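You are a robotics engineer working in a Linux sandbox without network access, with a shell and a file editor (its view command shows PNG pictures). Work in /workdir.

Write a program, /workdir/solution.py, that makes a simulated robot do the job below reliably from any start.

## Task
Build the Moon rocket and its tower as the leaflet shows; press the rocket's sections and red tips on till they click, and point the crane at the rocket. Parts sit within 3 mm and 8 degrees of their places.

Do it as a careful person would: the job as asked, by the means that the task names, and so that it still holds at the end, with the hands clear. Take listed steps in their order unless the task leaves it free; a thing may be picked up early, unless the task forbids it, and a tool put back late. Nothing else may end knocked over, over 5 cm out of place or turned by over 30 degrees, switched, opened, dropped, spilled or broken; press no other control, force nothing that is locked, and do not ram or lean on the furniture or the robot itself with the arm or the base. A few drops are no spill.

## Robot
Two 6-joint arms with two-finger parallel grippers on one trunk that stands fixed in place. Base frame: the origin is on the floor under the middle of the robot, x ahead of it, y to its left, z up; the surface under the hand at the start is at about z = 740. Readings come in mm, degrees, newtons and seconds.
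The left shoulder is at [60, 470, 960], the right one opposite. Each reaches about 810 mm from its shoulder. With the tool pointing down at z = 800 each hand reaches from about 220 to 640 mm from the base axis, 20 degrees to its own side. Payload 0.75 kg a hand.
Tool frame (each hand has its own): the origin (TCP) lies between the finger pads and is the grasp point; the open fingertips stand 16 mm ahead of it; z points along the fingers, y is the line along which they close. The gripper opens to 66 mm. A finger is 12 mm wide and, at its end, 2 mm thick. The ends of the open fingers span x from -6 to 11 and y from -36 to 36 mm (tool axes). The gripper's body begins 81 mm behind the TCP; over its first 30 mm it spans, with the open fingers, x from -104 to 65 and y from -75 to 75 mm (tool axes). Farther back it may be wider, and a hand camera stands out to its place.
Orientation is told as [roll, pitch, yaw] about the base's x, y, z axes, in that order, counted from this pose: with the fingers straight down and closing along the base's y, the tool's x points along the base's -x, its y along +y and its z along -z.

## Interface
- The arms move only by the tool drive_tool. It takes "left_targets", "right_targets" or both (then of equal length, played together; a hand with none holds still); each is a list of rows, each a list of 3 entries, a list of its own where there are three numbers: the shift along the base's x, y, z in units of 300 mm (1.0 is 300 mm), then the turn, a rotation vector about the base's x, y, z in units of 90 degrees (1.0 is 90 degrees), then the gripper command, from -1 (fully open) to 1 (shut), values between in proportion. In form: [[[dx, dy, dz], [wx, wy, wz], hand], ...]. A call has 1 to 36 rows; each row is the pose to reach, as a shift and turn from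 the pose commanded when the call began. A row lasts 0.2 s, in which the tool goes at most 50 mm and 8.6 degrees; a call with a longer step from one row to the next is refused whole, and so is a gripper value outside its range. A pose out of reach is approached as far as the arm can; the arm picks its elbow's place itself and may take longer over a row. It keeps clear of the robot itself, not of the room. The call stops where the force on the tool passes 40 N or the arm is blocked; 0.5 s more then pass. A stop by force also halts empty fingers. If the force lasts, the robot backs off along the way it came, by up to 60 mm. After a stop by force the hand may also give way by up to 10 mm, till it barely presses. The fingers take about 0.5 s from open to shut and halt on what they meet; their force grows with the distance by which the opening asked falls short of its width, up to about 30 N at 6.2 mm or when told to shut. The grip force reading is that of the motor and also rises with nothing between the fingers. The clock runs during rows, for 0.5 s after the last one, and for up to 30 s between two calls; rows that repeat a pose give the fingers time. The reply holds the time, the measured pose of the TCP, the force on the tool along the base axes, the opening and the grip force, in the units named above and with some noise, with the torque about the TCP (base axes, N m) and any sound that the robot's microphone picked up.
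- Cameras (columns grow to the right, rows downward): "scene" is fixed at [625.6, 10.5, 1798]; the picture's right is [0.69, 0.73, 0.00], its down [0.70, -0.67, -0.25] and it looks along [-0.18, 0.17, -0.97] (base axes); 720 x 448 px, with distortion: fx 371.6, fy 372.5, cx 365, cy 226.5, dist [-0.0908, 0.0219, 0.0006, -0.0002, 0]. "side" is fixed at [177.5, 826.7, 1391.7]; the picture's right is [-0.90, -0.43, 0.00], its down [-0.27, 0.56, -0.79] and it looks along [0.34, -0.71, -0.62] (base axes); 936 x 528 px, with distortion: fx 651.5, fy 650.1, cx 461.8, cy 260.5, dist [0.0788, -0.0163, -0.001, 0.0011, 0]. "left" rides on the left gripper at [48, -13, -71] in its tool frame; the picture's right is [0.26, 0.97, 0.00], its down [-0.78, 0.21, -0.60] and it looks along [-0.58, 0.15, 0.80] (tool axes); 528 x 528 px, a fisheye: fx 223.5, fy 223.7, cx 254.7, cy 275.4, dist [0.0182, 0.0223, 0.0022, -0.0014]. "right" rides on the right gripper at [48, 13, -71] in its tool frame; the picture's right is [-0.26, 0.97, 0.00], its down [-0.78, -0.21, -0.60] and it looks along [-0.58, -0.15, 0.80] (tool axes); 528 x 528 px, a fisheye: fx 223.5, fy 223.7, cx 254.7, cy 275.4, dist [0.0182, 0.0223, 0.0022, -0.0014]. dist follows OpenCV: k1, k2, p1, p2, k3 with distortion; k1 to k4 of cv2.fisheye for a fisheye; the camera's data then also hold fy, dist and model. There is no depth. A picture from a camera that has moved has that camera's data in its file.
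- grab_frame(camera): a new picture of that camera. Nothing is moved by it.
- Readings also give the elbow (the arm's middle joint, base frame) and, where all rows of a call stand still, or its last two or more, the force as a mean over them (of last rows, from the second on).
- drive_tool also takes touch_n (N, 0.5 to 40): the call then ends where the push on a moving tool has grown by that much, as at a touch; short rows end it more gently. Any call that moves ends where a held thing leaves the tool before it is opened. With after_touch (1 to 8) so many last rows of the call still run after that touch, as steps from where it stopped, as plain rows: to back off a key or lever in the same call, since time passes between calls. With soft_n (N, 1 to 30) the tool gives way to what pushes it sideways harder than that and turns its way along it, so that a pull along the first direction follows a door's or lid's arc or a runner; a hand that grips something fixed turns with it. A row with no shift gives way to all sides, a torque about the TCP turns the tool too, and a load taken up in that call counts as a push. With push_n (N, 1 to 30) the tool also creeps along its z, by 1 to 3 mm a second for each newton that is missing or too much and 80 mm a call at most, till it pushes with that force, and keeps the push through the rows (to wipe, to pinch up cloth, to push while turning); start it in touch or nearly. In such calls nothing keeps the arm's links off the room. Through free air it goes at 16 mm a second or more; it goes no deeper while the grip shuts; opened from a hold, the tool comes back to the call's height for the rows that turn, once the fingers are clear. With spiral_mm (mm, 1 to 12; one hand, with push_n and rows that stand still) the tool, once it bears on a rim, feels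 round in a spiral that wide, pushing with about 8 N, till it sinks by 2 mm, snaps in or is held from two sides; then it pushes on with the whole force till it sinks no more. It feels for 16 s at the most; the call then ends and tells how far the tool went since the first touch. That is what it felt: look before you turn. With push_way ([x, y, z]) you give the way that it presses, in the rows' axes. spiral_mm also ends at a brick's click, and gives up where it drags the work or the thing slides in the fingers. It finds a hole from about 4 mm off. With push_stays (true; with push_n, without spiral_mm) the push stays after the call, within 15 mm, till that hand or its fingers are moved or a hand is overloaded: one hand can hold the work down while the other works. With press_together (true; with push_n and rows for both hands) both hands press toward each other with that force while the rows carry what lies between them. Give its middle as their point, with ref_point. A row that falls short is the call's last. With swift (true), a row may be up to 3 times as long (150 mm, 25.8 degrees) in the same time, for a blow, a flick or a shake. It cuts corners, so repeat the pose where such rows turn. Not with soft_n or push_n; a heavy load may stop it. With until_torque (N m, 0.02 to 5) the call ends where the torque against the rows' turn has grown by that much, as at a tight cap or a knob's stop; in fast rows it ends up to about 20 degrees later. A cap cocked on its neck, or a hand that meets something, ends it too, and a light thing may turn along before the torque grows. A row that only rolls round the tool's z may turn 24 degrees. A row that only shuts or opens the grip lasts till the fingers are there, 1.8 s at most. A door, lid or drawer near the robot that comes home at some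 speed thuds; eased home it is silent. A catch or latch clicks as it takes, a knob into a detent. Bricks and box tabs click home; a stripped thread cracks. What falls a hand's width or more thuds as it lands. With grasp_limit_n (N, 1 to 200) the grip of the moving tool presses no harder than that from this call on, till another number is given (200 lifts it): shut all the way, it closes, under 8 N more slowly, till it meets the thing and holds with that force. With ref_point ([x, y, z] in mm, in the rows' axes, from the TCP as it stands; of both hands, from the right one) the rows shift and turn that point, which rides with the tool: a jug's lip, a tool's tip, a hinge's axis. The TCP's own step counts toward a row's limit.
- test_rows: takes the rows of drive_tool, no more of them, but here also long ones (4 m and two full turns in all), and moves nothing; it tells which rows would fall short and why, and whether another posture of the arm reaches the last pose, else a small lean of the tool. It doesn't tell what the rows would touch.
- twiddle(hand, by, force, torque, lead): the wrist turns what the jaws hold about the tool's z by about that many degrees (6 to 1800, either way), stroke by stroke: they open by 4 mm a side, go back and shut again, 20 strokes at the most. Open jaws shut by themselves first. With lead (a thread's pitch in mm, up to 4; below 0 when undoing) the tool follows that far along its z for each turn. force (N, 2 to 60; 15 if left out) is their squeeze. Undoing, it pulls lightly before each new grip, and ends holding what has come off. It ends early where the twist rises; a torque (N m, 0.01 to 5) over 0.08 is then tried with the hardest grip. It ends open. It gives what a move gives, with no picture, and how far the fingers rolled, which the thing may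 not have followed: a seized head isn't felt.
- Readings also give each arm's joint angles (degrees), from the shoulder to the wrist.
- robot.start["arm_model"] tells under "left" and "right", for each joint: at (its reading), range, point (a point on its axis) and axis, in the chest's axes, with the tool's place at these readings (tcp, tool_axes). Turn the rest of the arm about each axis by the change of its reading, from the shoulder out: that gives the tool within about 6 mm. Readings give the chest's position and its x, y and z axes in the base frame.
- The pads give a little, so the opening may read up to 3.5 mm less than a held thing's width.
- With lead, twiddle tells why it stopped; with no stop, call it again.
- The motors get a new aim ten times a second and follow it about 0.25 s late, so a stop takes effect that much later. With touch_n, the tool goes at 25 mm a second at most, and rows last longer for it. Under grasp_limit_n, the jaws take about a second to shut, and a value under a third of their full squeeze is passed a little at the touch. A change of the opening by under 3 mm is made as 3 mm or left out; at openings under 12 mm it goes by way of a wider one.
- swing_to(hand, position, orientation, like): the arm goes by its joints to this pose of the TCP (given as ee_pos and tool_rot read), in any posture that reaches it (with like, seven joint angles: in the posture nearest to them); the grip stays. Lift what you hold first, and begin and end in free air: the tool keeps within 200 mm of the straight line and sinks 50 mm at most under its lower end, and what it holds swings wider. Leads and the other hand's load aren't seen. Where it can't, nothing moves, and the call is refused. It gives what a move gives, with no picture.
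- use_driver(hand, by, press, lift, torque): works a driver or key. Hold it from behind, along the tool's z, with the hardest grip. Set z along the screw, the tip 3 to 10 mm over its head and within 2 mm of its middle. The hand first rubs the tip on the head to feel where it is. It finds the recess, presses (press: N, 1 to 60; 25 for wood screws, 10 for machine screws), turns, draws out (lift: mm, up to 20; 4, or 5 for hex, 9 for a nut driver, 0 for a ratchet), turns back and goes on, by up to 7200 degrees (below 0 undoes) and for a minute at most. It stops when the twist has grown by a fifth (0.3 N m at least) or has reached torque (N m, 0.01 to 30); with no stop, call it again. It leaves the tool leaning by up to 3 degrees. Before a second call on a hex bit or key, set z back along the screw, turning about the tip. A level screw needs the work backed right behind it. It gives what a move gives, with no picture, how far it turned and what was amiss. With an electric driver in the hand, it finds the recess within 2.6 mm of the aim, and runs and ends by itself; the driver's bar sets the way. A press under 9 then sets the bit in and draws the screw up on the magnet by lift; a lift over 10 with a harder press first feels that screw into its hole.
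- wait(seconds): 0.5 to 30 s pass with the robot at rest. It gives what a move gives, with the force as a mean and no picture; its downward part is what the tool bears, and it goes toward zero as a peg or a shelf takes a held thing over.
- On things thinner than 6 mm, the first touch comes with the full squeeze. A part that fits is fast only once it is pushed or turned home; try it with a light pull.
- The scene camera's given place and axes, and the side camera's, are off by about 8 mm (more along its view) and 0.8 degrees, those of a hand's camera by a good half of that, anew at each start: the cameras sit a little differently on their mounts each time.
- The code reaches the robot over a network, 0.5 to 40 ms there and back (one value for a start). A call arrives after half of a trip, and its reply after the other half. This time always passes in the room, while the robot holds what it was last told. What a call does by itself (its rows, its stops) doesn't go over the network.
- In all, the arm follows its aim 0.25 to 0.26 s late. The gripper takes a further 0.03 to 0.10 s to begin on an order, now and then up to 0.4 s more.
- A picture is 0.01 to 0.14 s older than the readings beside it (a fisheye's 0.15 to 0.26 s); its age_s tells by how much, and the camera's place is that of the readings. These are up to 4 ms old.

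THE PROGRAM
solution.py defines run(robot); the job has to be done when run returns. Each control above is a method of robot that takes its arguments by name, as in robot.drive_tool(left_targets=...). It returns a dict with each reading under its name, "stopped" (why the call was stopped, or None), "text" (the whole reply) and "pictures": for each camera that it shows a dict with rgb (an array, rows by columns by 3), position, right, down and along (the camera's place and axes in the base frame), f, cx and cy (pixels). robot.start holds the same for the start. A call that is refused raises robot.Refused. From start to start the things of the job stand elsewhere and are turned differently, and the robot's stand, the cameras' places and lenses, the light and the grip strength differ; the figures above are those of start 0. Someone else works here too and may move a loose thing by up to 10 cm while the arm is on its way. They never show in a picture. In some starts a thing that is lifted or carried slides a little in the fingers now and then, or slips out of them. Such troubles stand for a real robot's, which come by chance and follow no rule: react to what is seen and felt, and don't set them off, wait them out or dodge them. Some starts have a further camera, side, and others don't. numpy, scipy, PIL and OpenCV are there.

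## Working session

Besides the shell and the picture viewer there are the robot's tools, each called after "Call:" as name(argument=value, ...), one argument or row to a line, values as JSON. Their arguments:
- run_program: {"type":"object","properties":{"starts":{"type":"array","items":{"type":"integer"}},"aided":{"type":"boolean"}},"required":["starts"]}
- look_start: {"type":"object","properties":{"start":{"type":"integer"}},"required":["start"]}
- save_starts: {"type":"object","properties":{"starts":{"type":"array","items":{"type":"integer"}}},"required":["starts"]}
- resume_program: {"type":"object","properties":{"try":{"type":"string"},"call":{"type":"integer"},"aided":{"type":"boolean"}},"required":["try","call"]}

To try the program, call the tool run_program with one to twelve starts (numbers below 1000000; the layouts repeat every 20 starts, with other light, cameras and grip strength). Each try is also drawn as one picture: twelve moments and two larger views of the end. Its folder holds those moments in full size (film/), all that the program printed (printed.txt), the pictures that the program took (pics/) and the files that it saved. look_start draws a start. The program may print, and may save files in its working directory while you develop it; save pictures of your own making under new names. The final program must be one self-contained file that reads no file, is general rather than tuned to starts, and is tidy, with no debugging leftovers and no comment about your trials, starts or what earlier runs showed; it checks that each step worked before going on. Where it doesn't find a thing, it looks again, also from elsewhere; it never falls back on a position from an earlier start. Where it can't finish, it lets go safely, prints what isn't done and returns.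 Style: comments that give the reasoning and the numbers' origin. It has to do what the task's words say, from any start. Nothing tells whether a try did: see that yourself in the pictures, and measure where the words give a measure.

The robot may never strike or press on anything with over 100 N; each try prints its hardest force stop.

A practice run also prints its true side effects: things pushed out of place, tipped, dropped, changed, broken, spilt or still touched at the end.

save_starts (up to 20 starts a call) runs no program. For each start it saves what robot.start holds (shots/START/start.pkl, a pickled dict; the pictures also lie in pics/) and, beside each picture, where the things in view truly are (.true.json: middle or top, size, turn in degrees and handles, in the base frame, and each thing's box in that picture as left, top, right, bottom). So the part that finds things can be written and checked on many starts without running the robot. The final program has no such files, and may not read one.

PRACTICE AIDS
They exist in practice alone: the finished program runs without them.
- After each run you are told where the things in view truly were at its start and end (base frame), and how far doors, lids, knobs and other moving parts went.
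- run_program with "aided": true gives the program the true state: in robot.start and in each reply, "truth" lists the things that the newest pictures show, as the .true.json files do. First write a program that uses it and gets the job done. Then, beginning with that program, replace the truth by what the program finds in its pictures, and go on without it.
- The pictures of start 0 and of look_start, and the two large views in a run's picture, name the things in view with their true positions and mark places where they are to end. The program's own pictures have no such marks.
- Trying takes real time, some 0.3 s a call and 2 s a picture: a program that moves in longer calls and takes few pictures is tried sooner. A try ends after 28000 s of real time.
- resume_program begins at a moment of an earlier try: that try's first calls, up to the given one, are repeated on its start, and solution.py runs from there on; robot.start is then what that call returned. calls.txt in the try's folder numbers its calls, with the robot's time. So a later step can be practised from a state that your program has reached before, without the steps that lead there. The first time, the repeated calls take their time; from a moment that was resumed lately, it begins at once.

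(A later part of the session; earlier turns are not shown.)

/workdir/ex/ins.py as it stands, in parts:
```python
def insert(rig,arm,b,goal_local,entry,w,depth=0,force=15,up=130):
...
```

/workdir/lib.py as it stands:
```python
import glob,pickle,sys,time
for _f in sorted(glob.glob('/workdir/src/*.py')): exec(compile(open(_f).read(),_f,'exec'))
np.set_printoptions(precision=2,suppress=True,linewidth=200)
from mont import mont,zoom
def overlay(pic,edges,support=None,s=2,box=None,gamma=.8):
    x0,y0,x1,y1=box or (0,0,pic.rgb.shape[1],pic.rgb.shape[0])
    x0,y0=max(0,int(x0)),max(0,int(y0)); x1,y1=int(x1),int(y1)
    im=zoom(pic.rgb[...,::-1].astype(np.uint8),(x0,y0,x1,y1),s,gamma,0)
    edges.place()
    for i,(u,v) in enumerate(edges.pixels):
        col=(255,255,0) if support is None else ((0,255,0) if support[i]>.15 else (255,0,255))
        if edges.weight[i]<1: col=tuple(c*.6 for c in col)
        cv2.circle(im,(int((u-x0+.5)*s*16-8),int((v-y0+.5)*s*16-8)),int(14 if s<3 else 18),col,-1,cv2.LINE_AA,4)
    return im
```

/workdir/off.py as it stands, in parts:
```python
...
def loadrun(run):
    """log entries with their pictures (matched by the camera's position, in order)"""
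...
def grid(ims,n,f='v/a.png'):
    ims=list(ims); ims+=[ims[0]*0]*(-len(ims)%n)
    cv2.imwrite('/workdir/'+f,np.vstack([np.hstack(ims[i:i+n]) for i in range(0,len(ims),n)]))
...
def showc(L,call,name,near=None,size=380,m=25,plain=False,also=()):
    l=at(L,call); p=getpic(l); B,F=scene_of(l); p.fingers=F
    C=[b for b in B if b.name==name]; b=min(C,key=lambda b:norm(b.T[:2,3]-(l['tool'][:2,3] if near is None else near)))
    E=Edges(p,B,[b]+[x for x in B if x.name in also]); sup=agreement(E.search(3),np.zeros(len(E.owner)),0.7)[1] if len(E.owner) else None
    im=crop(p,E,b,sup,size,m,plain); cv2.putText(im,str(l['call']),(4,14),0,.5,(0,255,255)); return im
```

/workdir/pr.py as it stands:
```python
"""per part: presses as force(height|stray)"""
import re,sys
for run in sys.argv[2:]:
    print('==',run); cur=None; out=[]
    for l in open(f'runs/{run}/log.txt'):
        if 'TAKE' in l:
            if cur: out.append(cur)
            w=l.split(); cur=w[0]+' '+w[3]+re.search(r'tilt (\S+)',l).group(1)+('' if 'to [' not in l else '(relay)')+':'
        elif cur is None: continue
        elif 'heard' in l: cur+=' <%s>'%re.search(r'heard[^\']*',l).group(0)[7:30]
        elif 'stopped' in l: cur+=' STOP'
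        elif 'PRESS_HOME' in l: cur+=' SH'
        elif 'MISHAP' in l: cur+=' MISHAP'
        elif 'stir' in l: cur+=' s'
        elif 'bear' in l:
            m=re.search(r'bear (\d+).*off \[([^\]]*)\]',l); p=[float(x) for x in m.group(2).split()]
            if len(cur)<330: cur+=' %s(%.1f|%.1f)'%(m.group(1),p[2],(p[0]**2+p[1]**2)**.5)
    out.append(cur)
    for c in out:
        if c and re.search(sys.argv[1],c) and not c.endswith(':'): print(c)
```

Call:
run_program(
  starts=[48,49,50,51],
)

```text
start 48: the program ran to its end; ended at 1529 s after 770 calls; force stops 0; side effects: none; picture: runs/032_start48/film.png
truly, at the start (base frame, mm): launch pad middle [533.0, 130.0, 758.0], turned -150.0 degrees; tail section middle [549.0, 454.0, 765.0], turned -143.0 degrees; red tail fin middle [432.0, 434.0, 761.0], turned -90.0 degrees; red tail fin middle [432.0, 339.0, 761.0], turned -90.0 degrees; red tail fin middle [474.0, 434.0, 761.0], turned -90.0 degrees; red tail fin middle [474.0, 339.0, 761.0], turned -90.0 degrees; strap-on booster middle [635.0, 370.0, 797.0], turned -90.0 degrees; tower section middle [635.0, -180.0, 800.0], turned -90.0 degrees; strap-on booster middle [635.0, 310.0, 797.0], turned -90.0 degrees; tower section middle [635.0, -240.0, 800.0], turned -90.0 degrees; yellow crane middle [535.0, -203.0, 759.0], turned -90.0 degrees; first stage middle [632.0, 445.0, 788.0], turned -90.0 degrees; black interstage ring middle [448.0, -103.0, 756.0], turned -90.0 degrees; second stage middle [632.0, -103.0, 776.0], turned -90.0 degrees; third stage middle [540.0, -95.0, 767.0], turned -90.0 degrees; silver capsule middle [448.0, -177.0, 761.0], turned -90.0 degrees
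truly, at the end (base frame, mm): launch pad middle [533.0, 129.0, 758.0], turned -150.0 degrees; tail section middle [499.0, 109.0, 783.0], turned 165.0 degrees; red tail fin middle [488.0, 69.0, 779.0], turned -105.0 degrees; red tail fin middle [509.0, 149.0, 779.0], turned 75.0 degrees; red tail fin middle [459.0, 120.0, 779.0], turned 165.0 degrees; red tail fin middle [538.0, 99.0, 779.0], turned -14.0 degrees; strap-on booster middle [460.0, 87.0, 815.0], turned -73.0 degrees; tower section middle [598.0, 167.0, 918.0], turned 31.0 degrees; strap-on booster middle [537.0, 132.0, 815.0], turned -39.0 degrees; tower section middle [598.0, 167.0, 818.0], turned -60.0 degrees; yellow crane middle [577.0, 155.0, 977.0], turned -150.0 degrees; first stage middle [499.0, 109.0, 841.0], turned -137.0 degrees; black interstage ring middle [499.0, 109.0, 889.0], turned -39.0 degrees; second stage middle [499.0, 109.0, 925.0], turned -110.0 degrees; third stage middle [499.0, 109.0, 972.0], turned -14.0 degrees; silver capsule middle [499.0, 109.0, 1005.0], turned 3.0 degrees
Trying again: the tip isn't where it was.
Trying again: the tip isn't where it was.
Trying again: something near the second has been moved.
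Trying again: something near the third has been moved.
Trying again: the capsule can't be brought to its place by either hand.
The rocket and its tower are built.

start 49: the program ran to its end; ended at 1342 s after 750 calls; force stops 0; side effects: none; picture: runs/032_start49/film.png
truly, at the start (base frame, mm): launch pad middle [405.0, 41.0, 758.0], turned -158.0 degrees; tail section middle [428.0, 405.0, 765.0], turned -94.0 degrees; red tail fin middle [320.0, 402.0, 761.0], turned -94.0 degrees; red tail fin middle [313.0, 307.0, 761.0], turned -94.0 degrees; red tail fin middle [361.0, 399.0, 761.0], turned -94.0 degrees; red tail fin middle [355.0, 304.0, 761.0], turned -94.0 degrees; strap-on booster middle [518.0, 324.0, 797.0], turned -94.0 degrees; tower section middle [538.0, -246.0, 800.0], turned -96.0 degrees; strap-on booster middle [513.0, 264.0, 797.0], turned -94.0 degrees; tower section middle [532.0, -306.0, 800.0], turned -96.0 degrees; yellow crane middle [457.0, -249.0, 759.0], turned -139.0 degrees; first stage middle [520.0, 399.0, 788.0], turned -94.0 degrees; black interstage ring middle [360.0, -151.0, 756.0], turned -96.0 degrees; second stage middle [543.0, -170.0, 776.0], turned -96.0 degrees; third stage middle [452.0, -152.0, 767.0], turned -96.0 degrees; silver capsule middle [352.0, -224.0, 761.0], turned -96.0 degrees
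truly, at the end (base frame, mm): launch pad middle [405.0, 41.0, 758.0], turned -158.0 degrees; tail section middle [368.0, 26.0, 783.0], turned -113.0 degrees; red tail fin middle [384.0, 64.0, 779.0], turned 67.0 degrees; red tail fin middle [351.0, -11.0, 779.0], turned -113.0 degrees; red tail fin middle [330.0, 43.0, 779.0], turned 157.0 degrees; red tail fin middle [406.0, 10.0, 779.0], turned -23.0 degrees; strap-on booster middle [409.0, 43.0, 815.0], turned -68.0 degrees; tower section middle [475.0, 68.0, 918.0], turned -68.0 degrees; strap-on booster middle [326.0, 10.0, 815.0], turned 161.0 degrees; tower section middle [475.0, 69.0, 818.0], turned -68.0 degrees; yellow crane middle [452.0, 59.0, 977.0], turned -158.0 degrees; first stage middle [368.0, 26.0, 841.0], turned -138.0 degrees; black interstage ring middle [368.0, 26.0, 889.0], turned -118.0 degrees; second stage middle [368.0, 26.0, 925.0], turned 9.0 degrees; third stage middle [368.0, 26.0, 972.0], turned -52.0 degrees; silver capsule middle [368.0, 26.0, 1004.0], turned 76.0 degrees
Trying again: the fin isn't home.
Trying again: something near the first has been moved.
Trying again: the booster isn't where it was.
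The rocket and its tower are built.

start 50: the program ran to its end; ended at 712 s after 339 calls; force stops 0; side effects: none; picture: runs/032_start50/film.png
truly, at the start (base frame, mm): launch pad middle [409.0, 134.0, 758.0], turned 33.0 degrees; tail section middle [451.0, 456.0, 765.0], turned 77.0 degrees; red tail fin middle [332.0, 434.0, 761.0], turned -90.0 degrees; red tail fin middle [332.0, 339.0, 761.0], turned -90.0 degrees; red tail fin middle [374.0, 434.0, 761.0], turned -90.0 degrees; red tail fin middle [374.0, 339.0, 761.0], turned -90.0 degrees; strap-on booster middle [535.0, 370.0, 797.0], turned -90.0 degrees; tower section middle [557.0, -189.0, 800.0], turned -90.0 degrees; strap-on booster middle [535.0, 310.0, 797.0], turned -90.0 degrees; tower section middle [557.0, -249.0, 800.0], turned -90.0 degrees; yellow crane middle [457.0, -211.0, 759.0], turned -90.0 degrees; first stage middle [532.0, 445.0, 788.0], turned -90.0 degrees; black interstage ring middle [371.0, -112.0, 756.0], turned -90.0 degrees; second stage middle [555.0, -112.0, 776.0], turned -90.0 degrees; third stage middle [463.0, -104.0, 767.0], turned -90.0 degrees; silver capsule middle [370.0, -186.0, 761.0], turned -90.0 degrees
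truly, at the end (base frame, mm): launch pad middle [409.0, 134.0, 758.0], turned 33.0 degrees; tail section middle [442.0, 155.0, 783.0], turned 78.0 degrees; red tail fin middle [451.0, 195.0, 779.0], turned 78.0 degrees; red tail fin middle [433.0, 115.0, 779.0], turned -103.0 degrees; red tail fin middle [402.0, 164.0, 779.0], turned 167.0 degrees; red tail fin middle [482.0, 146.0, 779.0], turned -13.0 degrees; strap-on booster middle [480.0, 179.0, 815.0], turned -55.0 degrees; tower section middle [557.0, -189.0, 800.0], turned -90.0 degrees; strap-on booster middle [405.0, 131.0, 815.0], turned 174.0 degrees; tower section middle [557.0, -249.0, 800.0], turned -90.0 degrees; yellow crane middle [457.0, -211.0, 759.0], turned -90.0 degrees; first stage middle [442.0, 155.0, 841.0], turned -120.0 degrees; black interstage ring middle [371.0, -112.0, 756.0], turned -90.0 degrees; second stage middle [555.0, -112.0, 776.0], turned -90.0 degrees; third stage middle [463.0, -104.0, 767.0], turned -90.0 degrees; silver capsule middle [370.0, -186.0, 761.0], turned -90.0 degrees
Trying again: the tip can't be brought to its place by either hand.
Trying again: the tip can't be brought to its place by either hand.
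Trying again: the tip can't be brought to its place by either hand.
Trying again: the tip can't be brought to its place by either hand.
Trying again: the tip can't be brought to its place by either hand.
Trying again: the tip can't be brought to its place by either hand.
Trying again: the tip can't be brought to its place by either hand.
Giving up: the tip can't be brought to its place by either hand.
Not done: red tip, red tip, black ring, second stage, third stage, capsule, escape tower, lower tower section, upper tower section, crane

start 51: the program ran to its end; ended at 1178 s after 602 calls; force stops 1, the hardest at 40 N; side effects: none; picture: runs/032_start51/film.png
truly, at the start (base frame, mm): launch pad middle [423.0, 83.0, 758.0], turned -16.0 degrees; tail section middle [440.0, 395.0, 765.0], turned -90.0 degrees; red tail fin middle [332.0, 384.0, 761.0], turned -90.0 degrees; red tail fin middle [332.0, 289.0, 761.0], turned -90.0 degrees; red tail fin middle [374.0, 384.0, 761.0], turned -90.0 degrees; red tail fin middle [374.0, 289.0, 761.0], turned -90.0 degrees; strap-on booster middle [535.0, 320.0, 797.0], turned -90.0 degrees; tower section middle [541.0, -232.0, 800.0], turned -86.0 degrees; strap-on booster middle [535.0, 260.0, 797.0], turned -90.0 degrees; tower section middle [545.0, -292.0, 800.0], turned -86.0 degrees; yellow crane middle [462.0, -242.0, 759.0], turned -86.0 degrees; first stage middle [532.0, 395.0, 788.0], turned -90.0 degrees; black interstage ring middle [348.0, -170.0, 756.0], turned -86.0 degrees; second stage middle [532.0, -156.0, 776.0], turned -86.0 degrees; third stage middle [440.0, -155.0, 767.0], turned -86.0 degrees; silver capsule middle [354.0, -243.0, 761.0], turned -86.0 degrees
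truly, at the end (base frame, mm): launch pad middle [423.0, 83.0, 758.0], turned -16.0 degrees; tail section middle [461.0, 72.0, 783.0], turned -61.0 degrees; red tail fin middle [482.0, 36.0, 779.0], turned -61.0 degrees; red tail fin middle [426.0, 52.0, 779.0], turned -151.0 degrees; red tail fin middle [442.0, 108.0, 779.0], turned 119.0 degrees; red tail fin middle [497.0, 92.0, 779.0], turned 30.0 degrees; strap-on booster middle [505.0, 60.0, 815.0], turned -61.0 degrees; tower section middle [352.0, 104.0, 918.0], turned -106.0 degrees; strap-on booster middle [419.0, 84.0, 815.0], turned -76.0 degrees; tower section middle [351.0, 104.0, 818.0], turned 74.0 degrees; yellow crane middle [375.0, 98.0, 977.0], turned -16.0 degrees; first stage middle [461.0, 72.0, 841.0], turned -137.0 degrees; black interstage ring middle [461.0, 72.0, 889.0], turned -47.0 degrees; second stage middle [461.0, 72.0, 925.0], turned 7.0 degrees; third stage middle [461.0, 72.0, 972.0], turned 25.0 degrees; silver capsule middle [461.0, 72.0, 1004.0], turned 76.0 degrees
Trying again: the ring isn't where it was.
The rocket and its tower are built.
```

```bash
cd /workdir; python pr.py 'first|tip|ring|second|third|capsule|escape' 032_start48 032_start49 032_start51 | sed 's/:.* SH/: SH/' | cut -c1-300; grep -h -E "pop|stopped" runs/032*/log.txt | cut -c1-200; cat /tmp/tplan.txt
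```

```text
== 032_start48
186 first12: SH 4(-0.2|0.4) 8(-0.3|0.1) 12(-0.4|0.6) 16(-0.3|1.4) 16(-0.3|0.8) 16(-0.3|0.4) 20(-0.5|0.4) <snap> 24(-1.2|0.2) 16(-1.2|0.2) 8(-1.3|0.1) 0(-1.0|0.9)
261 tip105: MISHAP
277 tip105: MISHAP
289 tip62: SH 4(-1.2|0.5) 8(-1.5|0.6) 12(-4.8|0.1) <snap> 16(-5.6|0.9) 8(-5.7|0.9) STOP 0(0.9|3.1)
317 tip12: SH 4(-0.9|1.3) 4(-1.2|1.1) 4(-1.4|1.0) 8(-2.8|0.5) 12(-3.4|0.6) <snap> 16(-4.6|0.3) 8(-4.6|0.4) STOP 0(-3.6|2.7)
352 ring43: SH 4(-0.1|0.2) 8(-0.2|0.1) 12(-0.3|0.3) 16(-0.3|0.6) 20(-0.6|0.7) 20(-0.7|0.7) 20(-0.8|0.6) <snap> 24(-1.2|0.4) 16(-1.2|0.4) 8(-1.2|0.1) 0(-0.9|0.9)
393 second-43(relay): MISHAP
427 second24: SH 4(-0.2|0.4) 8(-0.3|0.5) 12(-0.4|0.5) 16(-0.6|0.7) 20(-0.9|1.2) 20(-1.0|1.3) <snap> 20(-1.4|0.9) 12(-1.6|0.6) 4(-1.5|0.8) 0(-1.2|1.2)
463 third54: MISHAP
474 third54: SH 4(-0.1|0.7) 4(0.0|0.8) 4(0.1|0.8) 8(0.0|0.4) 12(-0.6|0.7) 12(-0.6|0.8) 12(-0.6|0.6) 16(-0.7|0.9) 16(-0.8|0.9) 16(-0.8|0.9) <snap> 20(-1.7|0.7) 12(-1.3|0.8) 4(-1.2|1.4) 0(-1.2|2.0) MISHAP
523 capsule54: SH STOP 4(0.0|1.1) 4(-0.1|1.1) 4(-0.1|1.0) 8(-0.6|1.4) 8(-0.6|0.8) 8(-0.8|0.6) 12(-1.5|0.5) 16(-2.0|1.3) 16(-1.9|1.0) 16(-1.9|1.0) <pop, snap> 20(-3.4|1.2) <snap> 12(-3.0|0.8) 4(-2.9|1.0) 0(-2.8|0.8)
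568 escape12(relay): 4(1.9|3.4) 4(1.7|0.4) 8(1.7|0.5) 0(2.4|2.6)
592 escape24: SH 4(-0.3|1.2) 4(-0.5|0.9) 4(-0.5|0.8) 8(-0.7|0.4) 12(-0.9|0.5) 16(-1.0|0.6) <snap> 20(-1.9|0.1) 12(-1.9|0.3) 4(-1.9|0.6) 0(-1.8|0.4)
== 032_start49
180 first12: MISHAP
190 first12: SH 4(-0.4|0.6) 8(-0.8|1.1) 8(-1.0|1.6) 8(-1.0|0.9) 12(-1.0|0.5) 16(-1.0|0.3) 20(-1.2|0.4) <snap> 24(-2.2|0.2) 16(-2.2|0.1) 8(-2.1|0.1) 0(-1.8|1.6)
289 tip75: SH 4(-0.1|0.3) 8(-0.4|0.3) 12(-1.0|0.4) <snap> 16(-2.2|0.7) 8(-2.3|0.5) STOP 0(0.7|0.6)
326 tip12: SH 4(-1.7|1.9) 4(-3.1|1.7) 4(-3.0|1.2) 8(-6.6|1.5) 8(-10.2|2.5) 8(-14.4|2.9) 12(-21.6|3.0) 4(-23.8|2.7) 0(-24.9|3.3) 4(-0.1|0.7) 4(0.0|0.6) 8(-0.1|0.5) 12(-0.2|0.9) 12(-0.2|0.9) 12(-0.2|0.9) <snap> 16(-1.4|2.0) 8(-1.3|1.5) STOP 0(-0.7|1.3)
383 ring12: SH 4(0.1|0.6) 8(0.1|0.4) 12(-0.1|0.3) 16(-0.3|0.3) 20(-0.5|0.2) <snap> 24(-1.4|0.2) 16(-1.4|0.1) 8(-1.4|0.3) 0(-0.8|1.8)
432 second24: SH 4(-0.1|0.4) 8(-0.1|0.9) 8(0.0|0.8) 8(-0.1|0.4) 12(-0.3|0.4) 16(-0.4|0.2) 20(-0.4|0.5) <snap> 24(-1.2|0.4) 16(-1.1|0.4) 8(-1.0|0.4) 0(-0.9|0.7)
471 third24: SH 4(-0.2|0.6) 8(-0.2|1.7) 8(-0.2|1.5) 8(-0.0|0.0) 12(-0.2|0.8) 12(-0.3|1.3) 12(-0.3|1.0) 16(-0.7|0.4) 20(-1.2|0.9) 20(-1.2|1.0) 20(-1.2|0.9) <snap> 24(-1.6|1.1) 16(-1.8|0.5) 8(-1.6|0.8) 0(-1.2|1.9)
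516 capsule-34: SH 4(-0.3|2.5) 4(-2.3|0.6) 8(-7.2|1.8) 8(-11.4|2.3) 8(-17.8|2.4) 0(-21.7|2.2) <snap>
562 escape-34: SH 4(-0.5|1.4) 4(-0.7|1.3) 4(-0.8|1.2) 8(-0.7|1.0) 8(-0.7|0.7) 8(-0.8|1.3) 12(-0.9|1.5) 12(-0.9|1.2) <snap> 12(-1.8|0.4) 4(-1.7|0.2)
== 032_start51
158 first12: SH 4(-0.1|0.2) 8(-0.2|0.6) 12(-0.3|0.6) 16(-1.1|2.1) 16(-1.0|1.4) 16(-0.6|0.3) <snap> 20(-1.6|0.4) 12(-1.5|0.4) 4(-0.9|1.2) 0(-0.7|1.3)
233 tip75: SH 4(-0.3|0.1) 8(-0.9|0.7) 12(-1.0|0.6) 16(-1.0|0.6) 20(-1.2|0.5) <snap> 24(-2.1|0.3) 16(-2.0|0.3) 8(-1.9|0.2) STOP 0(2.2|1.0)
265 tip24: SH 4(-1.3|0.7) 8(-4.1|2.0) 8(-4.8|1.0) 8(-5.2|0.8) 12(-6.0|0.6) 16(-6.3|1.3) 16(-6.8|0.4) 20(-7.3|0.5) <snap> 24(-9.0|1.4) 16(-8.9|0.3) 8(-8.6|0.5) 0(-8.1|1.2)
304 ring43: MISHAP
322 ring34: SH 4(0.0|0.6) 8(0.0|0.6) 12(-0.3|0.2) 16(-0.8|0.3) 20(-0.9|0.3) <snap> 24(-2.0|0.3) 16(-1.8|0.0) 8(-1.6|0.0) 0(-0.7|1.4)
357 second43: SH 4(-1.9|0.3) 8(-2.1|0.7) 12(-2.4|0.7) 16(-2.7|0.6) 20(-3.0|0.8) 20(-3.0|0.6) <snap> 24(-3.8|0.2) 16(-3.7|0.6) 8(-3.3|1.4) 0(-2.7|2.1)
397 third49: SH 4(-0.3|0.4) 8(-0.7|0.4) 12(-0.9|0.6) 16(-1.0|1.2) 16(-1.0|0.9) 16(-1.5|0.4) 20(-1.7|0.7) 20(-1.7|0.7) <snap> 24(-2.1|0.7) 16(-2.0|0.2) 8(-1.4|0.8) 0(-1.3|0.8)
434 capsule49: SH 4(-1.5|1.2) 4(-1.5|1.1) 4(-1.5|0.9) 8(-2.2|0.3) 12(-2.9|0.8) 12(-3.1|0.7) 16(-3.9|0.6) <pop, snap> 20(-5.3|0.9) <snap> 12(-5.5|0.1) 4(-5.2|0.7) 0(-4.4|0.8)
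478 escape54: SH 4(-0.4|0.4) <snap> 8(-1.3|0.5) 0(-0.8|0.5)
 314         !! ['stopped in row 4 (left hand): the held thing left the tool; the commanded pose is now the measured one']
 349         !! ['stopped in row 4 (left hand): the held thing left the tool; the commanded pose is now the measured one']
 551         !! ['stopped in row 2 (right hand): the held thing left the tool; the commanded pose is now the measured one']
 562         !! ['heard: pop, snap']
 323         !! ['stopped in row 4 (left hand): the held thing left the tool; the commanded pose is now the measured one']
 377         !! ['stopped in row 4 (left hand): the held thing left the tool; the commanded pose is now the measured one']
 559         !! ['heard: snap', 'stopped in row 3 (right hand): the held thing left the tool; the commanded pose is now the measured one']
 262         !! ['stops so far: 1, the hardest at 40 N', 'stopped in row 4 (left hand): the force on the tool passed its limit at 40 N (the readings are from after the stop); the commanded pose is now
 472         !! ['heard: pop, snap', 'stops so far: 1, the hardest at 40 N']
0 6s tail:0.2L+12 fin:0.2L+0 fin:0.9L+24 fin:6.2L+12 fin:FAIL firs:0.2L+24 boos:0.1L+12 boos:1.5L+24 tip:1.3L-49 tip:0.6L-34 ring:0.3L+34 seco:5.4R-43L+24 thir:1.5L+43 caps:2.6L+49 esca:4.3R+0L+34 towe:2.8R-62 towe:3.2R+75 cran:4.3R+12L+24
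4 6s tail:0.0L+12 fin:0.2L+0 fin:0.3L-12 fin:0.7L+24 fin:0.9L+24 firs:0.1L+24 boos:0.1L+24 boos:0.4L+24 tip:2.1L-62 tip:0.4L+24 ring:0.9R+43 seco:1.1R-43 thir:0.8R+43 caps:0.8R+49 esca:0.9R+49 towe:0.7R+34 towe:0.5R+34 crane:FAIL
7 9s tail:0.7L+34 fin:0.4L-24 fin:4.1L+0R+0 fin:4.1L+0R+0 fin:4.5L+0R+24 firs:0.6L+34 boos:1.1L+34 boos:4.0L+12R+0 tip:2.0L+75 tip:4.0L+0R+0 ring:0.1R+12 seco:0.3R+24 thir:0.3R+24 caps:0.4R+24 esca:0.5R-34 towe:4.8R+12L-34 towe:4.4R+0L+34 cran:5.3R+43
8 5s tail:0.0L+12 fin:0.1L+0 fin:0.2L+0 fin:0.6L+24 fin:0.6L+12 firs:0.0L+12 boos:0.1L+12 boos:0.6L+24 tip:2.3L+90 tip:0.4L-24 ring:1.0L+34 seco:6.0R-43L+24 thir:2.6R+54 caps:4.1R+54 esca:4.3R+0L+34 towe:4.9R+24L+43 towe:4.9R+34L+34 cran:9.8R+0L+43
9 9s tail:0.0L+0 fin:0.2L+0 fin:0.2L+0 fin:0.2L+12 fin:0.4L+12 firs:0.0L+12 boos:0.1L+0 boos:0.1L+12 tip:1.2L-43 tip:0.2L+12 ring:0.2R+12 seco:0.3R+24 thir:0.3R+24 caps:0.5R-34 esca:0.6R-34 towe:5.0R+0L+34 towe:4.5R+0L+34 cran:7.6R-34L+34
10 5s tail:0.0L+0 fin:0.1L+0 fin:0.1L+0 fin:0.2L+0 fin:0.2L-12 firs:0.0L+0 boos:0.0L+0 boos:0.1L+0 tip:1.1L-49 tip:0.0L+0 ring:0.4L+34 seco:2.2R+54 thir:1.1L+43 caps:2.7L+49 esca:4.0R+0L+12 towe:0.5R+34 towe:0.8R+43 cran:0.9R+43
11 5s tail:0.1L+12 fin:0.2L+0 fin:0.2L-12 fin:0.5L+12 fin:0.6L+12 firs:0.0L+12 boos:0.0L+0 boos:0.4L+24 tip:2.7L-54 tip:0.4L+24 ring:0.9R+43 seco:0.7R+43 thir:0.8R+49 caps:1.0R+49 esca:1.0R+54 towe:0.7R-34 towe:0.7R+34 cran:4.1R+0L+0
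12 5s tail:0.0L+0 fin:0.1L-12 fin:0.2L+0 fin:0.2L-12 fin:2.0L+24 firs:0.0L+0 boos:0.0L+0 boos:0.1L+0 tip:1.2L+62 tip:0.0L+0 ring:0.1L+24 seco:0.6R+34 thir:0.3L+34 caps:0.7L+43 esca:0.9R+49 towe:4.4R+0L+0 towe:4.2R+0L+24 cran:4.6R+0L+24
13 5s tail:0.2L+12 fin:0.3L-12 fin:0.3L+12 fin:1.4L+24 fin:1.8L+24 firs:0.2L+24 boos:0.0L+12 boos:0.8L+24 tip:1.9L+62 tip:0.6L+34 ring:0.8R-34 seco:0.6R+34 thir:0.7R+43 caps:0.8R+43 esca:0.8R+49 towe:0.9R+43 towe:1.1R+49 cran:4.3R+0L+24
14 4s tail:0.0L+0 fin:0.1L-12 fin:0.1L-12 fin:0.2L-12 fin:0.9L-12 firs:0.0L+0 boos:0.0L+0 boos:0.1L+0 tip:2.0L-54 tip:0.0L+0 ring:0.1L+24 seco:1.9R+54 thir:0.3L+34 caps:0.8L+43 esca:4.0R+0L+12 towe:0.3R+24 towe:0.5R+34 cran:0.6R-34
15 7s tail:0.4L+24 fin:0.3L-12 fin:0.8L+34 fin:2.2L+34 fin:4.1L+34 firs:0.2L+24 boos:0.6L+34 boos:4.4L+0R+24 tip:1.9L-75 tip:1.7L+34 ring:0.2R+12 seco:0.2R+24 thir:0.3R+24 caps:0.5R+24 esca:0.5R-34 towe:0.2R+24 towe:0.0R+0 cran:0.3R+0
16 5s tail:0.1L+0 fin:0.2L+0 fin:0.2L+0 fin:0.3L+12 fin:0.4L+12 firs:0.0L+12 boos:0.0L+0 boos:0.3L+24 tip:3.8L-75 tip:0.4L-24 ring:0.3R+24 seco:0.4R+34 thir:0.5R+34 caps:0.6R+34 esca:0.7R+34 towe:1.8R-62 towe:2.5R-62 cran:5.1R-12L+34
17 6s tail:0.7L+34 fin:0.4L-24 fin:4.1L+0R+12 fin:2.1R+43 fin:4.3L-12R+12 firs:0.5L+34 boos:0.1L+24 boos:4.3L+0R+12 tip:1.5L+62 tip:3.7L+34 ring:0.2R+12 seco:0.2R+12 thir:0.4R+24 caps:0.4R-24 esca:0.5R+24 towe:0.1R+0 towe:0.0R+12 cran:1.7R-24
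18 7s tail:0.0L+0 fin:0.1L+0 fin:0.1L+0 fin:0.2L+12 fin:0.2L-12 firs:0.0L+0 boos:0.1L+0 boos:0.1L+12 tip:1.0L-49 tip:0.2L+12 ring:0.4R+24 seco:0.3R+24 thir:0.5R+34 caps:0.6R+34 esca:0.7R+34 towe:4.9R+0L+43 towe:4.2R+75 cran:5.9R-12L+34
19 12s tail:0.0L+0 fin:0.2L-12 fin:0.2L+0 fin:0.2L+0 fin:4.3L-24L+12 firs:0.0L+12 boos:0.0L+0 boos:0.1L+12 tip:1.3L+54 tip:0.3L+12 ring:0.1L+24 seco:1.0R-43 thir:0.3L+34 caps:0.8L+43 esca:0.9R+49 towe:4.3R+0L+24 towe:4.1R+0L+0 cran:4.3R+0L+24
```

```bash
cd /workdir; for s in 48 49 50 51; do echo == $s; grep -B2 -E "MISHAP" runs/032_start$s/log.txt | grep -v '^--' | cut -c1-210 | head -24; done; grep FIND runs/032_start50/log.txt | grep tip
```

```text
== 48
 267   566   move [ 0.  -0.5 -0.7]  F [-1.3  0.8  1.6]
 268   566   look g 0.48/160 arm [-0.5  0.8  1.3] | tip 0.49/130 [ 0.3 -0.4 -0.9 -2.5 -1.9 -0.8]  
 268       MISHAP the tip isn't where it was
 280   595   move [ 1.2 -0.8  2.1]  F [-3.9  1.4  1.4]
 281   595   look g 0.76/176 arm [ 0.1  0.1 -0.9] | tip 0.50/113 [ 0.5 -0.4  0.2  0.4  0.6 -1.6]  
 281       MISHAP the tip isn't where it was
 396   792     missed tower 0.19/100
 396   792     missed tower 0.21/47
 396       MISHAP something near the second has been moved
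 466   940   look b 0.82/131 arm [-0.5  0.7  0.8] | third 0.93/229 [1.9 1.1 0.  0.  0.  0. ]  
 466   940     missed capsule 0.11/59
 466       MISHAP something near the third has been moved
 514  1024  CONFIRM
 515  1024   look g 0.96/95 p 1.00/30 arm [-0.1  0.1 -0.1] | third 0.79/204 [-0.2 -0.1 -1.5  0.3  0.6  0. ]  
 515       MISHAP the capsule can't be brought to its place by either hand
== 49
 119   261  CONFIRM
 120   261   look b 0.90/62 p 0.97/427 arm [ 0.2  0.1 -0.1] | fin 0.80/63 [ 0.4 -0.2  7.1 -0.1 -0.2  0. ]  
 120       MISHAP the fin isn't home
 182   349   look g 0.69/98 MOVED[-1.2  1.7  0.9] arm [ 0.6 -0.3  0.3] | first 0.90/134 [ 3.8  2.8  0.   0.   0.  -0. ]  
 182   349     missed booster 0.18/107
 182       MISHAP something near the first has been moved
 235   433   move [-1.3 -0.2  0.3]  F [ 1.1 -0.9  2. ]
 236   433   look g 0.72/121 p 0.55/57 arm [0.  0.2 0.1] | booster 0.50/168 [ 0.  -0.1  0.   0.   0.  -0. ]  
 236       MISHAP the booster isn't where it was
== 50
 281   568  CONFIRM
 282   568   look g 0.97/116 b 0.93/80 p 0.98/307 arm [ 0.4  0.6 -0.1] | booster 0.88/73 [-0.4 -0.   0.6 -0.2  0.1  0. ]  
 282       MISHAP the tip can't be brought to its place by either hand
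 290   589  ALIGN [-0.6  0.2  0.1] [0. 0. 0.]
           FIND tip 0.91 [442. 355. 759.] yaw -23 lean 105 views 4 cpu 0.8
 290       MISHAP the tip can't be brought to its place by either hand
 298   608  ALIGN [ 0.2 -0.6 -0.4] [0. 0. 0.]
           FIND tip 0.88 [441. 355. 760.] yaw -31 lean 103 views 4 cpu 0.9
 298       MISHAP the tip can't be brought to its place by either hand
 306   627  ALIGN [0.9 0.7 0.3] [0. 0. 0.]
           FIND tip 0.91 [440. 355. 762.] yaw -17 lean 108 views 4 cpu 0.9
 306       MISHAP the tip can't be brought to its place by either hand
 314   646  ALIGN [-0.5  0.4  0.1] [0. 0. 0.]
           FIND tip 0.92 [441. 355. 759.] yaw -24 lean 105 views 4 cpu 0.9
 314       MISHAP the tip can't be brought to its place by either hand
 322   665  ALIGN [-1.   0.3  0.1] [0. 0. 0.]
           FIND tip 0.93 [441. 355. 759.] yaw -25 lean 105 views 4 cpu 0.9
 322       MISHAP the tip can't be brought to its place by either hand
 330   685  ALIGN [-2.  -1.1 -0.6] [0. 0. 0.]
           FIND tip 0.90 [441. 355. 760.] yaw -24 lean 107 views 4 cpu 0.9
 330       MISHAP the tip can't be brought to its place by either hand
 338   704  ALIGN [ 1.6 -0.8 -0.4] [0. 0. 0.]
           FIND tip 0.93 [442. 354. 758.] yaw -31 lean 105 views 4 cpu 0.9
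 338       MISHAP the tip can't be brought to its place by either hand
== 51
 306   622  travel right [ 341. -170.  816.] [-0.3  1.2  1.1] q [ 61.  42.  85. -29.  83. 143.] bias [-0.1  0.1  0.1 -0.  -0.   0.2]
 307   622   look b 0.88/220 arm [ 0.8 -0.  -1.9] | ring 0.07/211 [ 2.2 -0.1  0.   0.   0.  -0. ]  
 307       MISHAP the ring isn't where it was
           FIND tip 0.93 [435. 312. 744.] yaw -2 lean 0 views 12 cpu 0.3
           FIND tip 0.94 [443. 354. 759.] yaw -22 lean 103 views 12 cpu 2.5
           FIND tip 0.91 [442. 355. 759.] yaw -23 lean 105 views 4 cpu 0.8
           FIND tip 0.88 [441. 355. 760.] yaw -31 lean 103 views 4 cpu 0.9
           FIND tip 0.91 [440. 355. 762.] yaw -17 lean 108 views 4 cpu 0.9
           FIND tip 0.92 [441. 355. 759.] yaw -24 lean 105 views 4 cpu 0.9
           FIND tip 0.93 [441. 355. 759.] yaw -25 lean 105 views 4 cpu 0.9
           FIND tip 0.90 [441. 355. 760.] yaw -24 lean 107 views 4 cpu 0.9
           FIND tip 0.93 [442. 354. 758.] yaw -31 lean 105 views 4 cpu 0.9
```

```bash
cd /workdir; grep -n "capsule" old/src_016/g_plan.py; for r in 016_start21 016_start22 016_start25; do awk '/TAKE capsule/{f=1} /TAKE escape/{f=0} f' runs/$r/log.txt | grep -A14 PUSH_ON | cut -c1-170; done; echo; awk '$1>=350 && $1<=368' runs/032_start49/log.txt | cut -c1-200;  echo; awk '$1>=545 && $1<=562' runs/032_start49/log.txt | cut -c1-200; echo;  awk '$1>=254 && $1<=264' runs/032_start51/log.txt | cut -c1-200
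```

```text
38:    Kind("capsule", ROUND, 25, [(0, 15)], neck=(27.3, 5.5)),
 464   852  PUSH_ON_SHOULDER
 465   854   move [-0.4 -0.3 -1.8]  F [-3.2 -4.7 -2.4]
 466   854   look g 0.95/164 b 0.84/93 p 0.97/161 arm [0.2 0.4 0.7] | capsule 0.95/99 [ 2.  -0.6  0.1  0.   0.   0. ]  
 467   856   move [-0.1 -0.1 -1.3]  F [5.  6.  1.1]
 468   858   grip 5.5 -> 5.7 25.9 [-2.2  0.   0.4]
 469   860     pressing  F [4.4 4.9 4. ] w 5.7
 470         !! ['stopped in row 5 (right hand): the held thing left the tool; the commanded pose is now the measured one']
 471   863   pressed (5, 10, 16, 21, 26, 30, 34, 37)  F [ 1.2  0.7 -2.7]
 472   864   grip 41.0 -> 40.7 0.0 [0.4 0.3 3.3]
 473   866   move [ 0.1  0.5 14.8]  F [-3.8 -5.5 -2. ]
 473   866  CONFIRM
 474   866   look g 0.96/156 b 0.76/93 p 0.94/155 arm [-0.  -0.2  0.4] | capsule 0.92/82 [ 1.  -0.2  1.3 -0.7 -0.  -0. ]  
 474       MISHAP the capsule isn't home
 477   876   move [-0.   0.3  0.6]  F [ 3.  -2.2  1.5]
 477   876  travel right [ 280. -520. 1040.] [-0.   0.3  0.6] q [-12. -25. 119.  -0.  87. -14.] bias [ 0.   0.   0.  -0.1 -0.   0.1]

 350   638     bear 0 trim [0. 0.] off [ 1.  -0.4  1.6 -0.   0.  -0.1] F [ 3.7 -5.   0.6] w 24.8
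 351   639   grip 42.0 -> 41.8 0.1 [ 0.2 -0.5 -0.2]
 351   639  PRESS_HOME
 352   641   move [ 0.2 -0.5 -1.5]  F [ 0.1 -1.1 -3.4]
 353   641   look g 0.65/81 b 0.97/58 p 0.95/291 arm [ 0.3 -0.3  0.1] | tip 1.00/92 [-0.3 -0.2 -0.7  0.   0.   0. ]  
 354   644   grip 9 -> 9.2 0.1 [ 1.5 -2.3  4.6]
 355   646     bear 4 trim [0. 0.] off [-1.1 -1.5 -1.7  0.  -0.  -0.1] F [ 1.9 -3.3  2.6] w 8.1
 356   647     bear 4 trim [0.9 1.2] off [-1.5 -0.8 -3.1  0.1  0.1 -0.1] F [ 1.4 -2.8  1.5] w 8.2
 357   649     bear 4 trim [2.  1.8] off [-0.8 -0.9 -3.  -0.1  0.  -0.1] F [ 1.  -2.8  2.8] w 8.2
 358   650     bear 8 trim [2.7 2.5] off [-1.5  0.1 -6.6  0.1  0.2 -0.3] F [ 1.4 -4.4  4.9] w 8.2
 359   651     bear 8 trim [3.5 2.4] off [ -2.2   1.2 -10.2   0.6   0.5  -0.2] F [-4.9  4.1  0.5] w 8.1
 360   653     bear 8 trim [3.5 1.4] off [ -2.6   1.2 -14.4   0.8   0.8  -0.2] F [-3.8  2.2  1.1] w 8.1
 361   654     bear 12 trim [3.5 0.5] off [ -2.8   1.2 -21.6   0.9   0.8  -0.3] F [-0.7 -0.8  2.7] w 8.1
 362   655     bear 4 trim [ 1.2 -0.1] off [ -2.5  -1.  -23.8   0.3   0.3  -0.4] F [ 1.1 -3.2  0.3] w 8.0
 363   657     bear 0 trim [0. 0.] off [ -3.2  -0.9 -24.9   0.2   0.4  -0.4] F [-1.4  0.4  0. ] w 8.0
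 364   658   grip 42.0 -> 42.0 0.0 [ 1.5 -0.9 -0.8]
 365   660   move [-0.8  0.8 -1.6]  F [ 0.4 -0.6 -2.1]
 366   660   look g 0.63/82 b 0.93/59 p 0.96/302 arm [-0.5  0.4 -0.1] | tip 1.00/94 [-0.3  0.4 -0.4  0.   0.  -0. ]  
 367   661   move [-0.4 -0.   1.5]  F [-2.8  3.2 -0.4]
 368   664   grip 9 -> 9.8 4.7 [ 1.4 -0.2 -0.1]

 545   938   look g 0.95/139 b 0.98/57 p 0.98/158 arm [-0.2  0.6 -0.3] | capsule 0.95/112 [-0.2 -0.1  0.4  0.   0.   0. ]  
 546   940   move [0.9 1.1 0.6]  F [1.3 3.2 1.6]
 547   940   move [ 0.2 -0.9  0.5]  F [3.8 7.7 1.2]
 548   942   grip 15 -> 13.6 0.3 [-0.5 -1.1  3. ]
 549   944     bear 4 trim [0. 0.] off [ 0.2 -2.5 -0.3 -0.3  0.2 -0.3] F [-1.7 -3.7 -0.9] w 13.6
 550   945     bear 4 trim [-0.2  2. ] off [-0.2 -0.6 -2.3 -0.5  0.2 -0.3] F [-2.5 -6.5 -1.9] w 13.6
 551   946     bear 8 trim [0.  2.4] off [-1.2  1.4 -7.2 -0.6  0.9 -0.2] F [0.8 1.9 2.6] w 13.6
 552   948     bear 8 trim [1.  1.3] off [ -1.8   1.5 -11.4  -0.6   0.8   0.1] F [1.1 2.  4.2] w 13.8
 553   949     bear 8 trim [2.5 0.1] off [ -2.1   1.1 -17.8  -1.    1.    0.3] F [-0.1  2.2  1.6] w 13.5
 554   950     bear 0 trim [0. 0.] off [  0.9   2.  -21.7  -0.3  -0.    0.1] F [3.2 6.8 1.5] w 13.6
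 555   952   grip 41.0 -> 40.6 0.0 [-0.3 -1.  -0.1]
 556   953   move [ 0.9 -1.   1.8]  F [0.2 3.4 0.2]
 557   953   look g 0.95/136 b 0.98/57 p 0.98/166 arm [-0.2  0.6  0.2] | capsule 0.94/108 [ 0.2 -0.2  0.3  0.   0.   0. ]  
 558   955   move [ 0.2 -0.4  0.6]  F [-1.2 -3.7 -0.7]
 559         !! ['heard: snap', 'stopped in row 3 (right hand): the held thing left the tool; the commanded pose is now the measured one']
 559   956   grip 15 -> 14.8 1.3 [-0.6  1.9  0.8]
 560   958   grip 41.0 -> 41.2 0.0 [-0.2 -0.3 -0.2]
 561   959   move [-1.5  0.1 -4.1]  F [-0.1  0.3 -2.2]
 561   959  CONFIRM
 562   959   look g 0.98/140 b 0.99/55 p 0.99/172 arm [-0.1  0.2  0. ] | capsule 0.94/90 [-0.   0.1 -0.5 -0.2  0.2  0. ]  
 562   959 TAKE escape [ 350. -280.  744.] lean 0 right tilt -34 grip [ 0.  0. 14.] to escape tower

 254   525     bear 4 trim [0. 0.] off [-0.1  0.1 -0.3 -0.1  0.1  0. ] F [-0.8 -1.9  2.6] w 9.3
 255   526     bear 8 trim [ 0.1 -0. ] off [-0.2 -0.7 -0.9 -0.2  0.3 -0.2] F [ 0.6 -1.9  7.1] w 8.9
 256   528     bear 12 trim [0.2 0.5] off [-0.3 -0.5 -1.  -0.2  0.3 -0.2] F [-0.3 -1.1 11.8] w 8.9
 257   529     bear 16 trim [0.4 0.8] off [-0.3 -0.5 -1.  -0.2  0.3 -0.2] F [ 1.  -0.9 14.5] w 8.9
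 258   530     bear 20 trim [0.7 1.2] off [-0.3 -0.4 -1.2 -0.5  0.5 -0.1] F [-0.1 -0.5 19.1] w 8.9
 259         !! ['heard: snap']
 259   532     bear 24 trim [0.9 1.5] off [ 0.3  0.  -2.1 -0.5  0.7 -0.1] F [ 1.5 -2.8 22.3] w 8.9
 260   533     bear 16 trim [0.4 1. ] off [ 0.3  0.  -2.  -0.5  0.7 -0.2] F [ 0.3 -1.5 15.1] w 8.9
 261   534     bear 8 trim [0.1 0.5] off [ 0.2  0.  -1.9 -0.4  0.6 -0.2] F [-0.6 -1.5  8.8] w 8.9
 262         !! ['stops so far: 1, the hardest at 40 N', 'stopped in row 4 (left hand): the force on the tool passed its limit at 40 N (the readings are from after the stop); the commanded pose is now
 262   536     bear 0 trim [0. 0.] off [ 0.9  0.5  2.2 -0.3 -0.2  0. ] F [-0.9  2.   0.9] w 8.7
 263         !! ['stops so far: 1, the hardest at 40 N']
 263   537   grip 42.0 -> 41.6 0.1 [-0.   0.3 -0.3]
 264         !! ['stops so far: 1, the hardest at 40 N']
 264   539   move [-0.4 -0.1 -3.2]  F [ 0.4  1.1 -3.5]
 264   539  CONFIRM
```

```bash
cd /workdir; export OMP_NUM_THREADS=1; awk '$1>=108 && $1<=146' runs/032_start49/log.txt | cut -c1-200 | grep -v "move.*\]  F" ; cat > /tmp/t.py <<'E'
import sys; sys.path.insert(0,'/workdir')
from off import *
L=loadrun('032_start48'); M=loadrun('032_start49'); N=loadrun('032_start50')
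ims=[showc(L,268,'tip',size=330),showc(L,281,'tip',size=330),showc(M,236,'booster',size=330),showc(M,120,'fin',size=330,also=('tail',)),showc(M,120,'fin',size=330,plain=True),showc(N,287,'tip',near=(442,355),size=330,m=90)]
grid(ims,3)
E
python /tmp/t.py
```

```text
 108   237   look g 1.00/71 arm [0. 0. 0.] | fin 0.82/61 [ 0.  -0.2  0.4  0.4  0.9  0.2]  
 108   237  MOUNT
 110   248  travel left [390.  66. 852.] [-0.9  0.3  1.4] q [-50.  40.  69.  -1.  72.  59.] bias [ 0.   0.   0.   0.  -0.2  0. ]
 111   248   look b 0.89/29 p 0.96/391 arm [ 0.4  0.6 -0.1] | fin 0.85/58 [-0.1  0.   0.2  0.  -0.2  0. ] | tail 0.79/28 [-0.1  0.1  0.   0.   0.   0. ] part [-0.5 -0.2 60.3  0.1  0.2  0.2] 
 112   249   move [ 1.1 -0.8  1.2] part [ 1.2 -0.9 39.5 -0.2 -0.2 -0.2] F [ 1.2 -0.8  2.4]
 113   249   look b 0.89/27 p 0.97/397 arm [ 0.3  0.  -0. ] | fin 0.79/58 [ 0.1 -0.1  0.   0.1 -0.1  0. ] | tail 0.63/29 [ 0.2  0.2  0.1  0.   0.  -0. ] part [ 1.2 -1.7 39.3 -0.2  0.  -0.1] 
 114   250   move [ 0.6  0.9 -0.4] part [ 0.6  0.8 37.3 -0.2 -0.1 -0.1] F [ 5.1 -6.  -1.7]
 115   251   move [-0.6  0.2  0.5] part [-0.6  0.3 38.2  0.   0.1  0.3] F [-3.6  4.5  0. ]
 116   254   move [-0.8  1.2 -0.1] part [-0.9  1.5 28.1  0.4  0.1  0.2] F [-1.4  1.5  0.5]
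 117   257   move [-0.2 -0.2 -0.2] part [-0.3 -0.1 -0.2  0.3  0.1  0.1] F [-0.8  1.   1.1]
 118   258   grip 19.8 -> 19.9 0.0 [ 0.4 -0.6 -0.9]
 119   261  CONFIRM
 120   261   look b 0.90/62 p 0.97/427 arm [ 0.2  0.1 -0.1] | fin 0.80/63 [ 0.4 -0.2  7.1 -0.1 -0.2  0. ]  
 120       MISHAP the fin isn't home
 120   261 TAKE fin [389.  63. 769.] lean 0 left tilt 0 grip [ 4.  0. 25.] to fin
 121   263  travel left [390.  65. 849.] [ 0.7 -0.7 -0.3] q [-51.  41.  68.  -0.  73.  59.] bias [-0.1 -0.   0.1  0.1 -0.  -0. ]
 122   263   look b 0.90/64 p 0.96/437 arm [ 0.2 -0.1  0.1] | fin 0.79/57 [ 0.4 -0.2  0.  -0.6 -0.  -0.6]  
 124   265   look b 0.86/61 p 0.97/411 arm [0.4 0.2 0. ] | fin 0.76/70 [-0.6 -0.4  0.  -0.9  0.  -0.2]  
 126   267   look b 0.86/58 p 0.95/350 arm [ 0.1 -0.1 -0. ] | fin 0.63/77 [-0.9  0.4  0.   1.1 -0.   0.6]  
 128   270   grip 0 -> 2.9 30.7 [0.6 1.4 0.7]
 129   272   move [-0.7  0.4 -0.6] part [-1.2  1.3 26.5  0.1  0.6 -0.1] F [ 0.8 -0.6 -2.4]
 130   272   look b 0.88/29 p 0.98/331 arm [ 0.2 -0.1  0.3] | fin 0.72/60 [ 1.  -0.3  2.4 -0.2 -1.7 -0.1] part [-0.9  1.  24.3 -1.4  1.3 -0. ] 
 130   272  MOUNT
 131   274  travel left [390.  65. 854.] [-2.3  1.3 -0.3] q [-52.  41.  68.   2.  74.  58.] bias [-0.   0.2 -0.4  0.1  0.3 -0.1]
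 132   274   look b 0.84/32 p 0.96/374 arm [-0.1  0.  -0.1] | fin 0.80/60 [ 0.1 -0.   0.2 -0.1 -0.1  0.1] | tail 0.64/21 [ 0.3 -0.6 -0.1  0.   0.  -0. ] part [-1.8 -0.5 58.6 -0.2 -0.  -0.2] 
 133   276   move [ 0.  -0.6  0.9] part [ 0.1 -0.6 39.1  0.1 -0.1  0.1] F [ 0.  -0.5  1.3]
 134   276   look b 0.93/30 p 0.97/386 arm [ 0.1  0.  -0. ] | fin 0.84/59 [ 0.1 -0.  -0.1 -0.1  0.6  0.1] | tail 0.67/31 [ 0.4 -0.  -0.   0.   0.   0. ] part [ 0.3 -1.7 39.5  0.6 -0.3  0. ] 
 135   277   move [ 1.2 -1.4  1.5] part [ 1.3 -1.4 39.2  0.  -0.1  0.1] F [ 3.1 -4.4 -1.4]
 136   278   move [ 1.2 -1.3  1.3] part [ 1.3 -1.4 39.  -0.2 -0.2  0.1] F [ 5.3 -6.1 -0.3]
 137   279   move [0.2 0.1 0.5] part [ 0.3  0.1 38.2 -0.  -0.2  0.1] F [ 5.  -4.9 -1.2]
 138   281   move [0.2 0.3 0.1] part [ 0.2  0.3 28.3 -0.1 -0.  -0.2] F [ 0.1 -1.5  1.5]
 139   284   move [0.8 0.5 4.9] part [ 1.   0.2  4.9 -0.5 -0.2 -0. ] F [0.5 0.9 9.4]
 140   286     bear 4 trim [0. 0.] off [ 0.   1.8  4.8 -0.   0.1  0. ] F [-0.6  0.8  0.7] w 2.9
 141   287     bear 4 trim [-0.  -1.4] off [-0.1  1.9  4.9  0.1  0.2  0. ] F [-3.2  4.2  0.7] w 2.9
 142   288     bear 4 trim [ 0. -3.] off [0.3 1.1 5.6 0.1 0.3 0. ] F [-3.3  5.  -0.1] w 2.9
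 143   290     bear 8 trim [-0.2 -3.5] off [0.5 0.8 4.9 0.1 0.2 0.1] F [-1.1  2.   4.3] w 2.9
 144   291     bear 8 trim [-0.7 -3.5] off [0.6 0.7 4.9 0.1 0.2 0.1] F [-1.3  4.2  4.2] w 2.9
 145   292     bear 8 trim [-1.2 -3.5] off [0.9 0.6 4.9 0.1 0.1 0.1] F [0.  1.5 6.5] w 2.9
 146   294     bear 12 trim [-1.9 -3.5] off [0.6 0.8 4.7 0.3 0.1 0.5] F [-2.6  5.5  8. ] w 2.9
```

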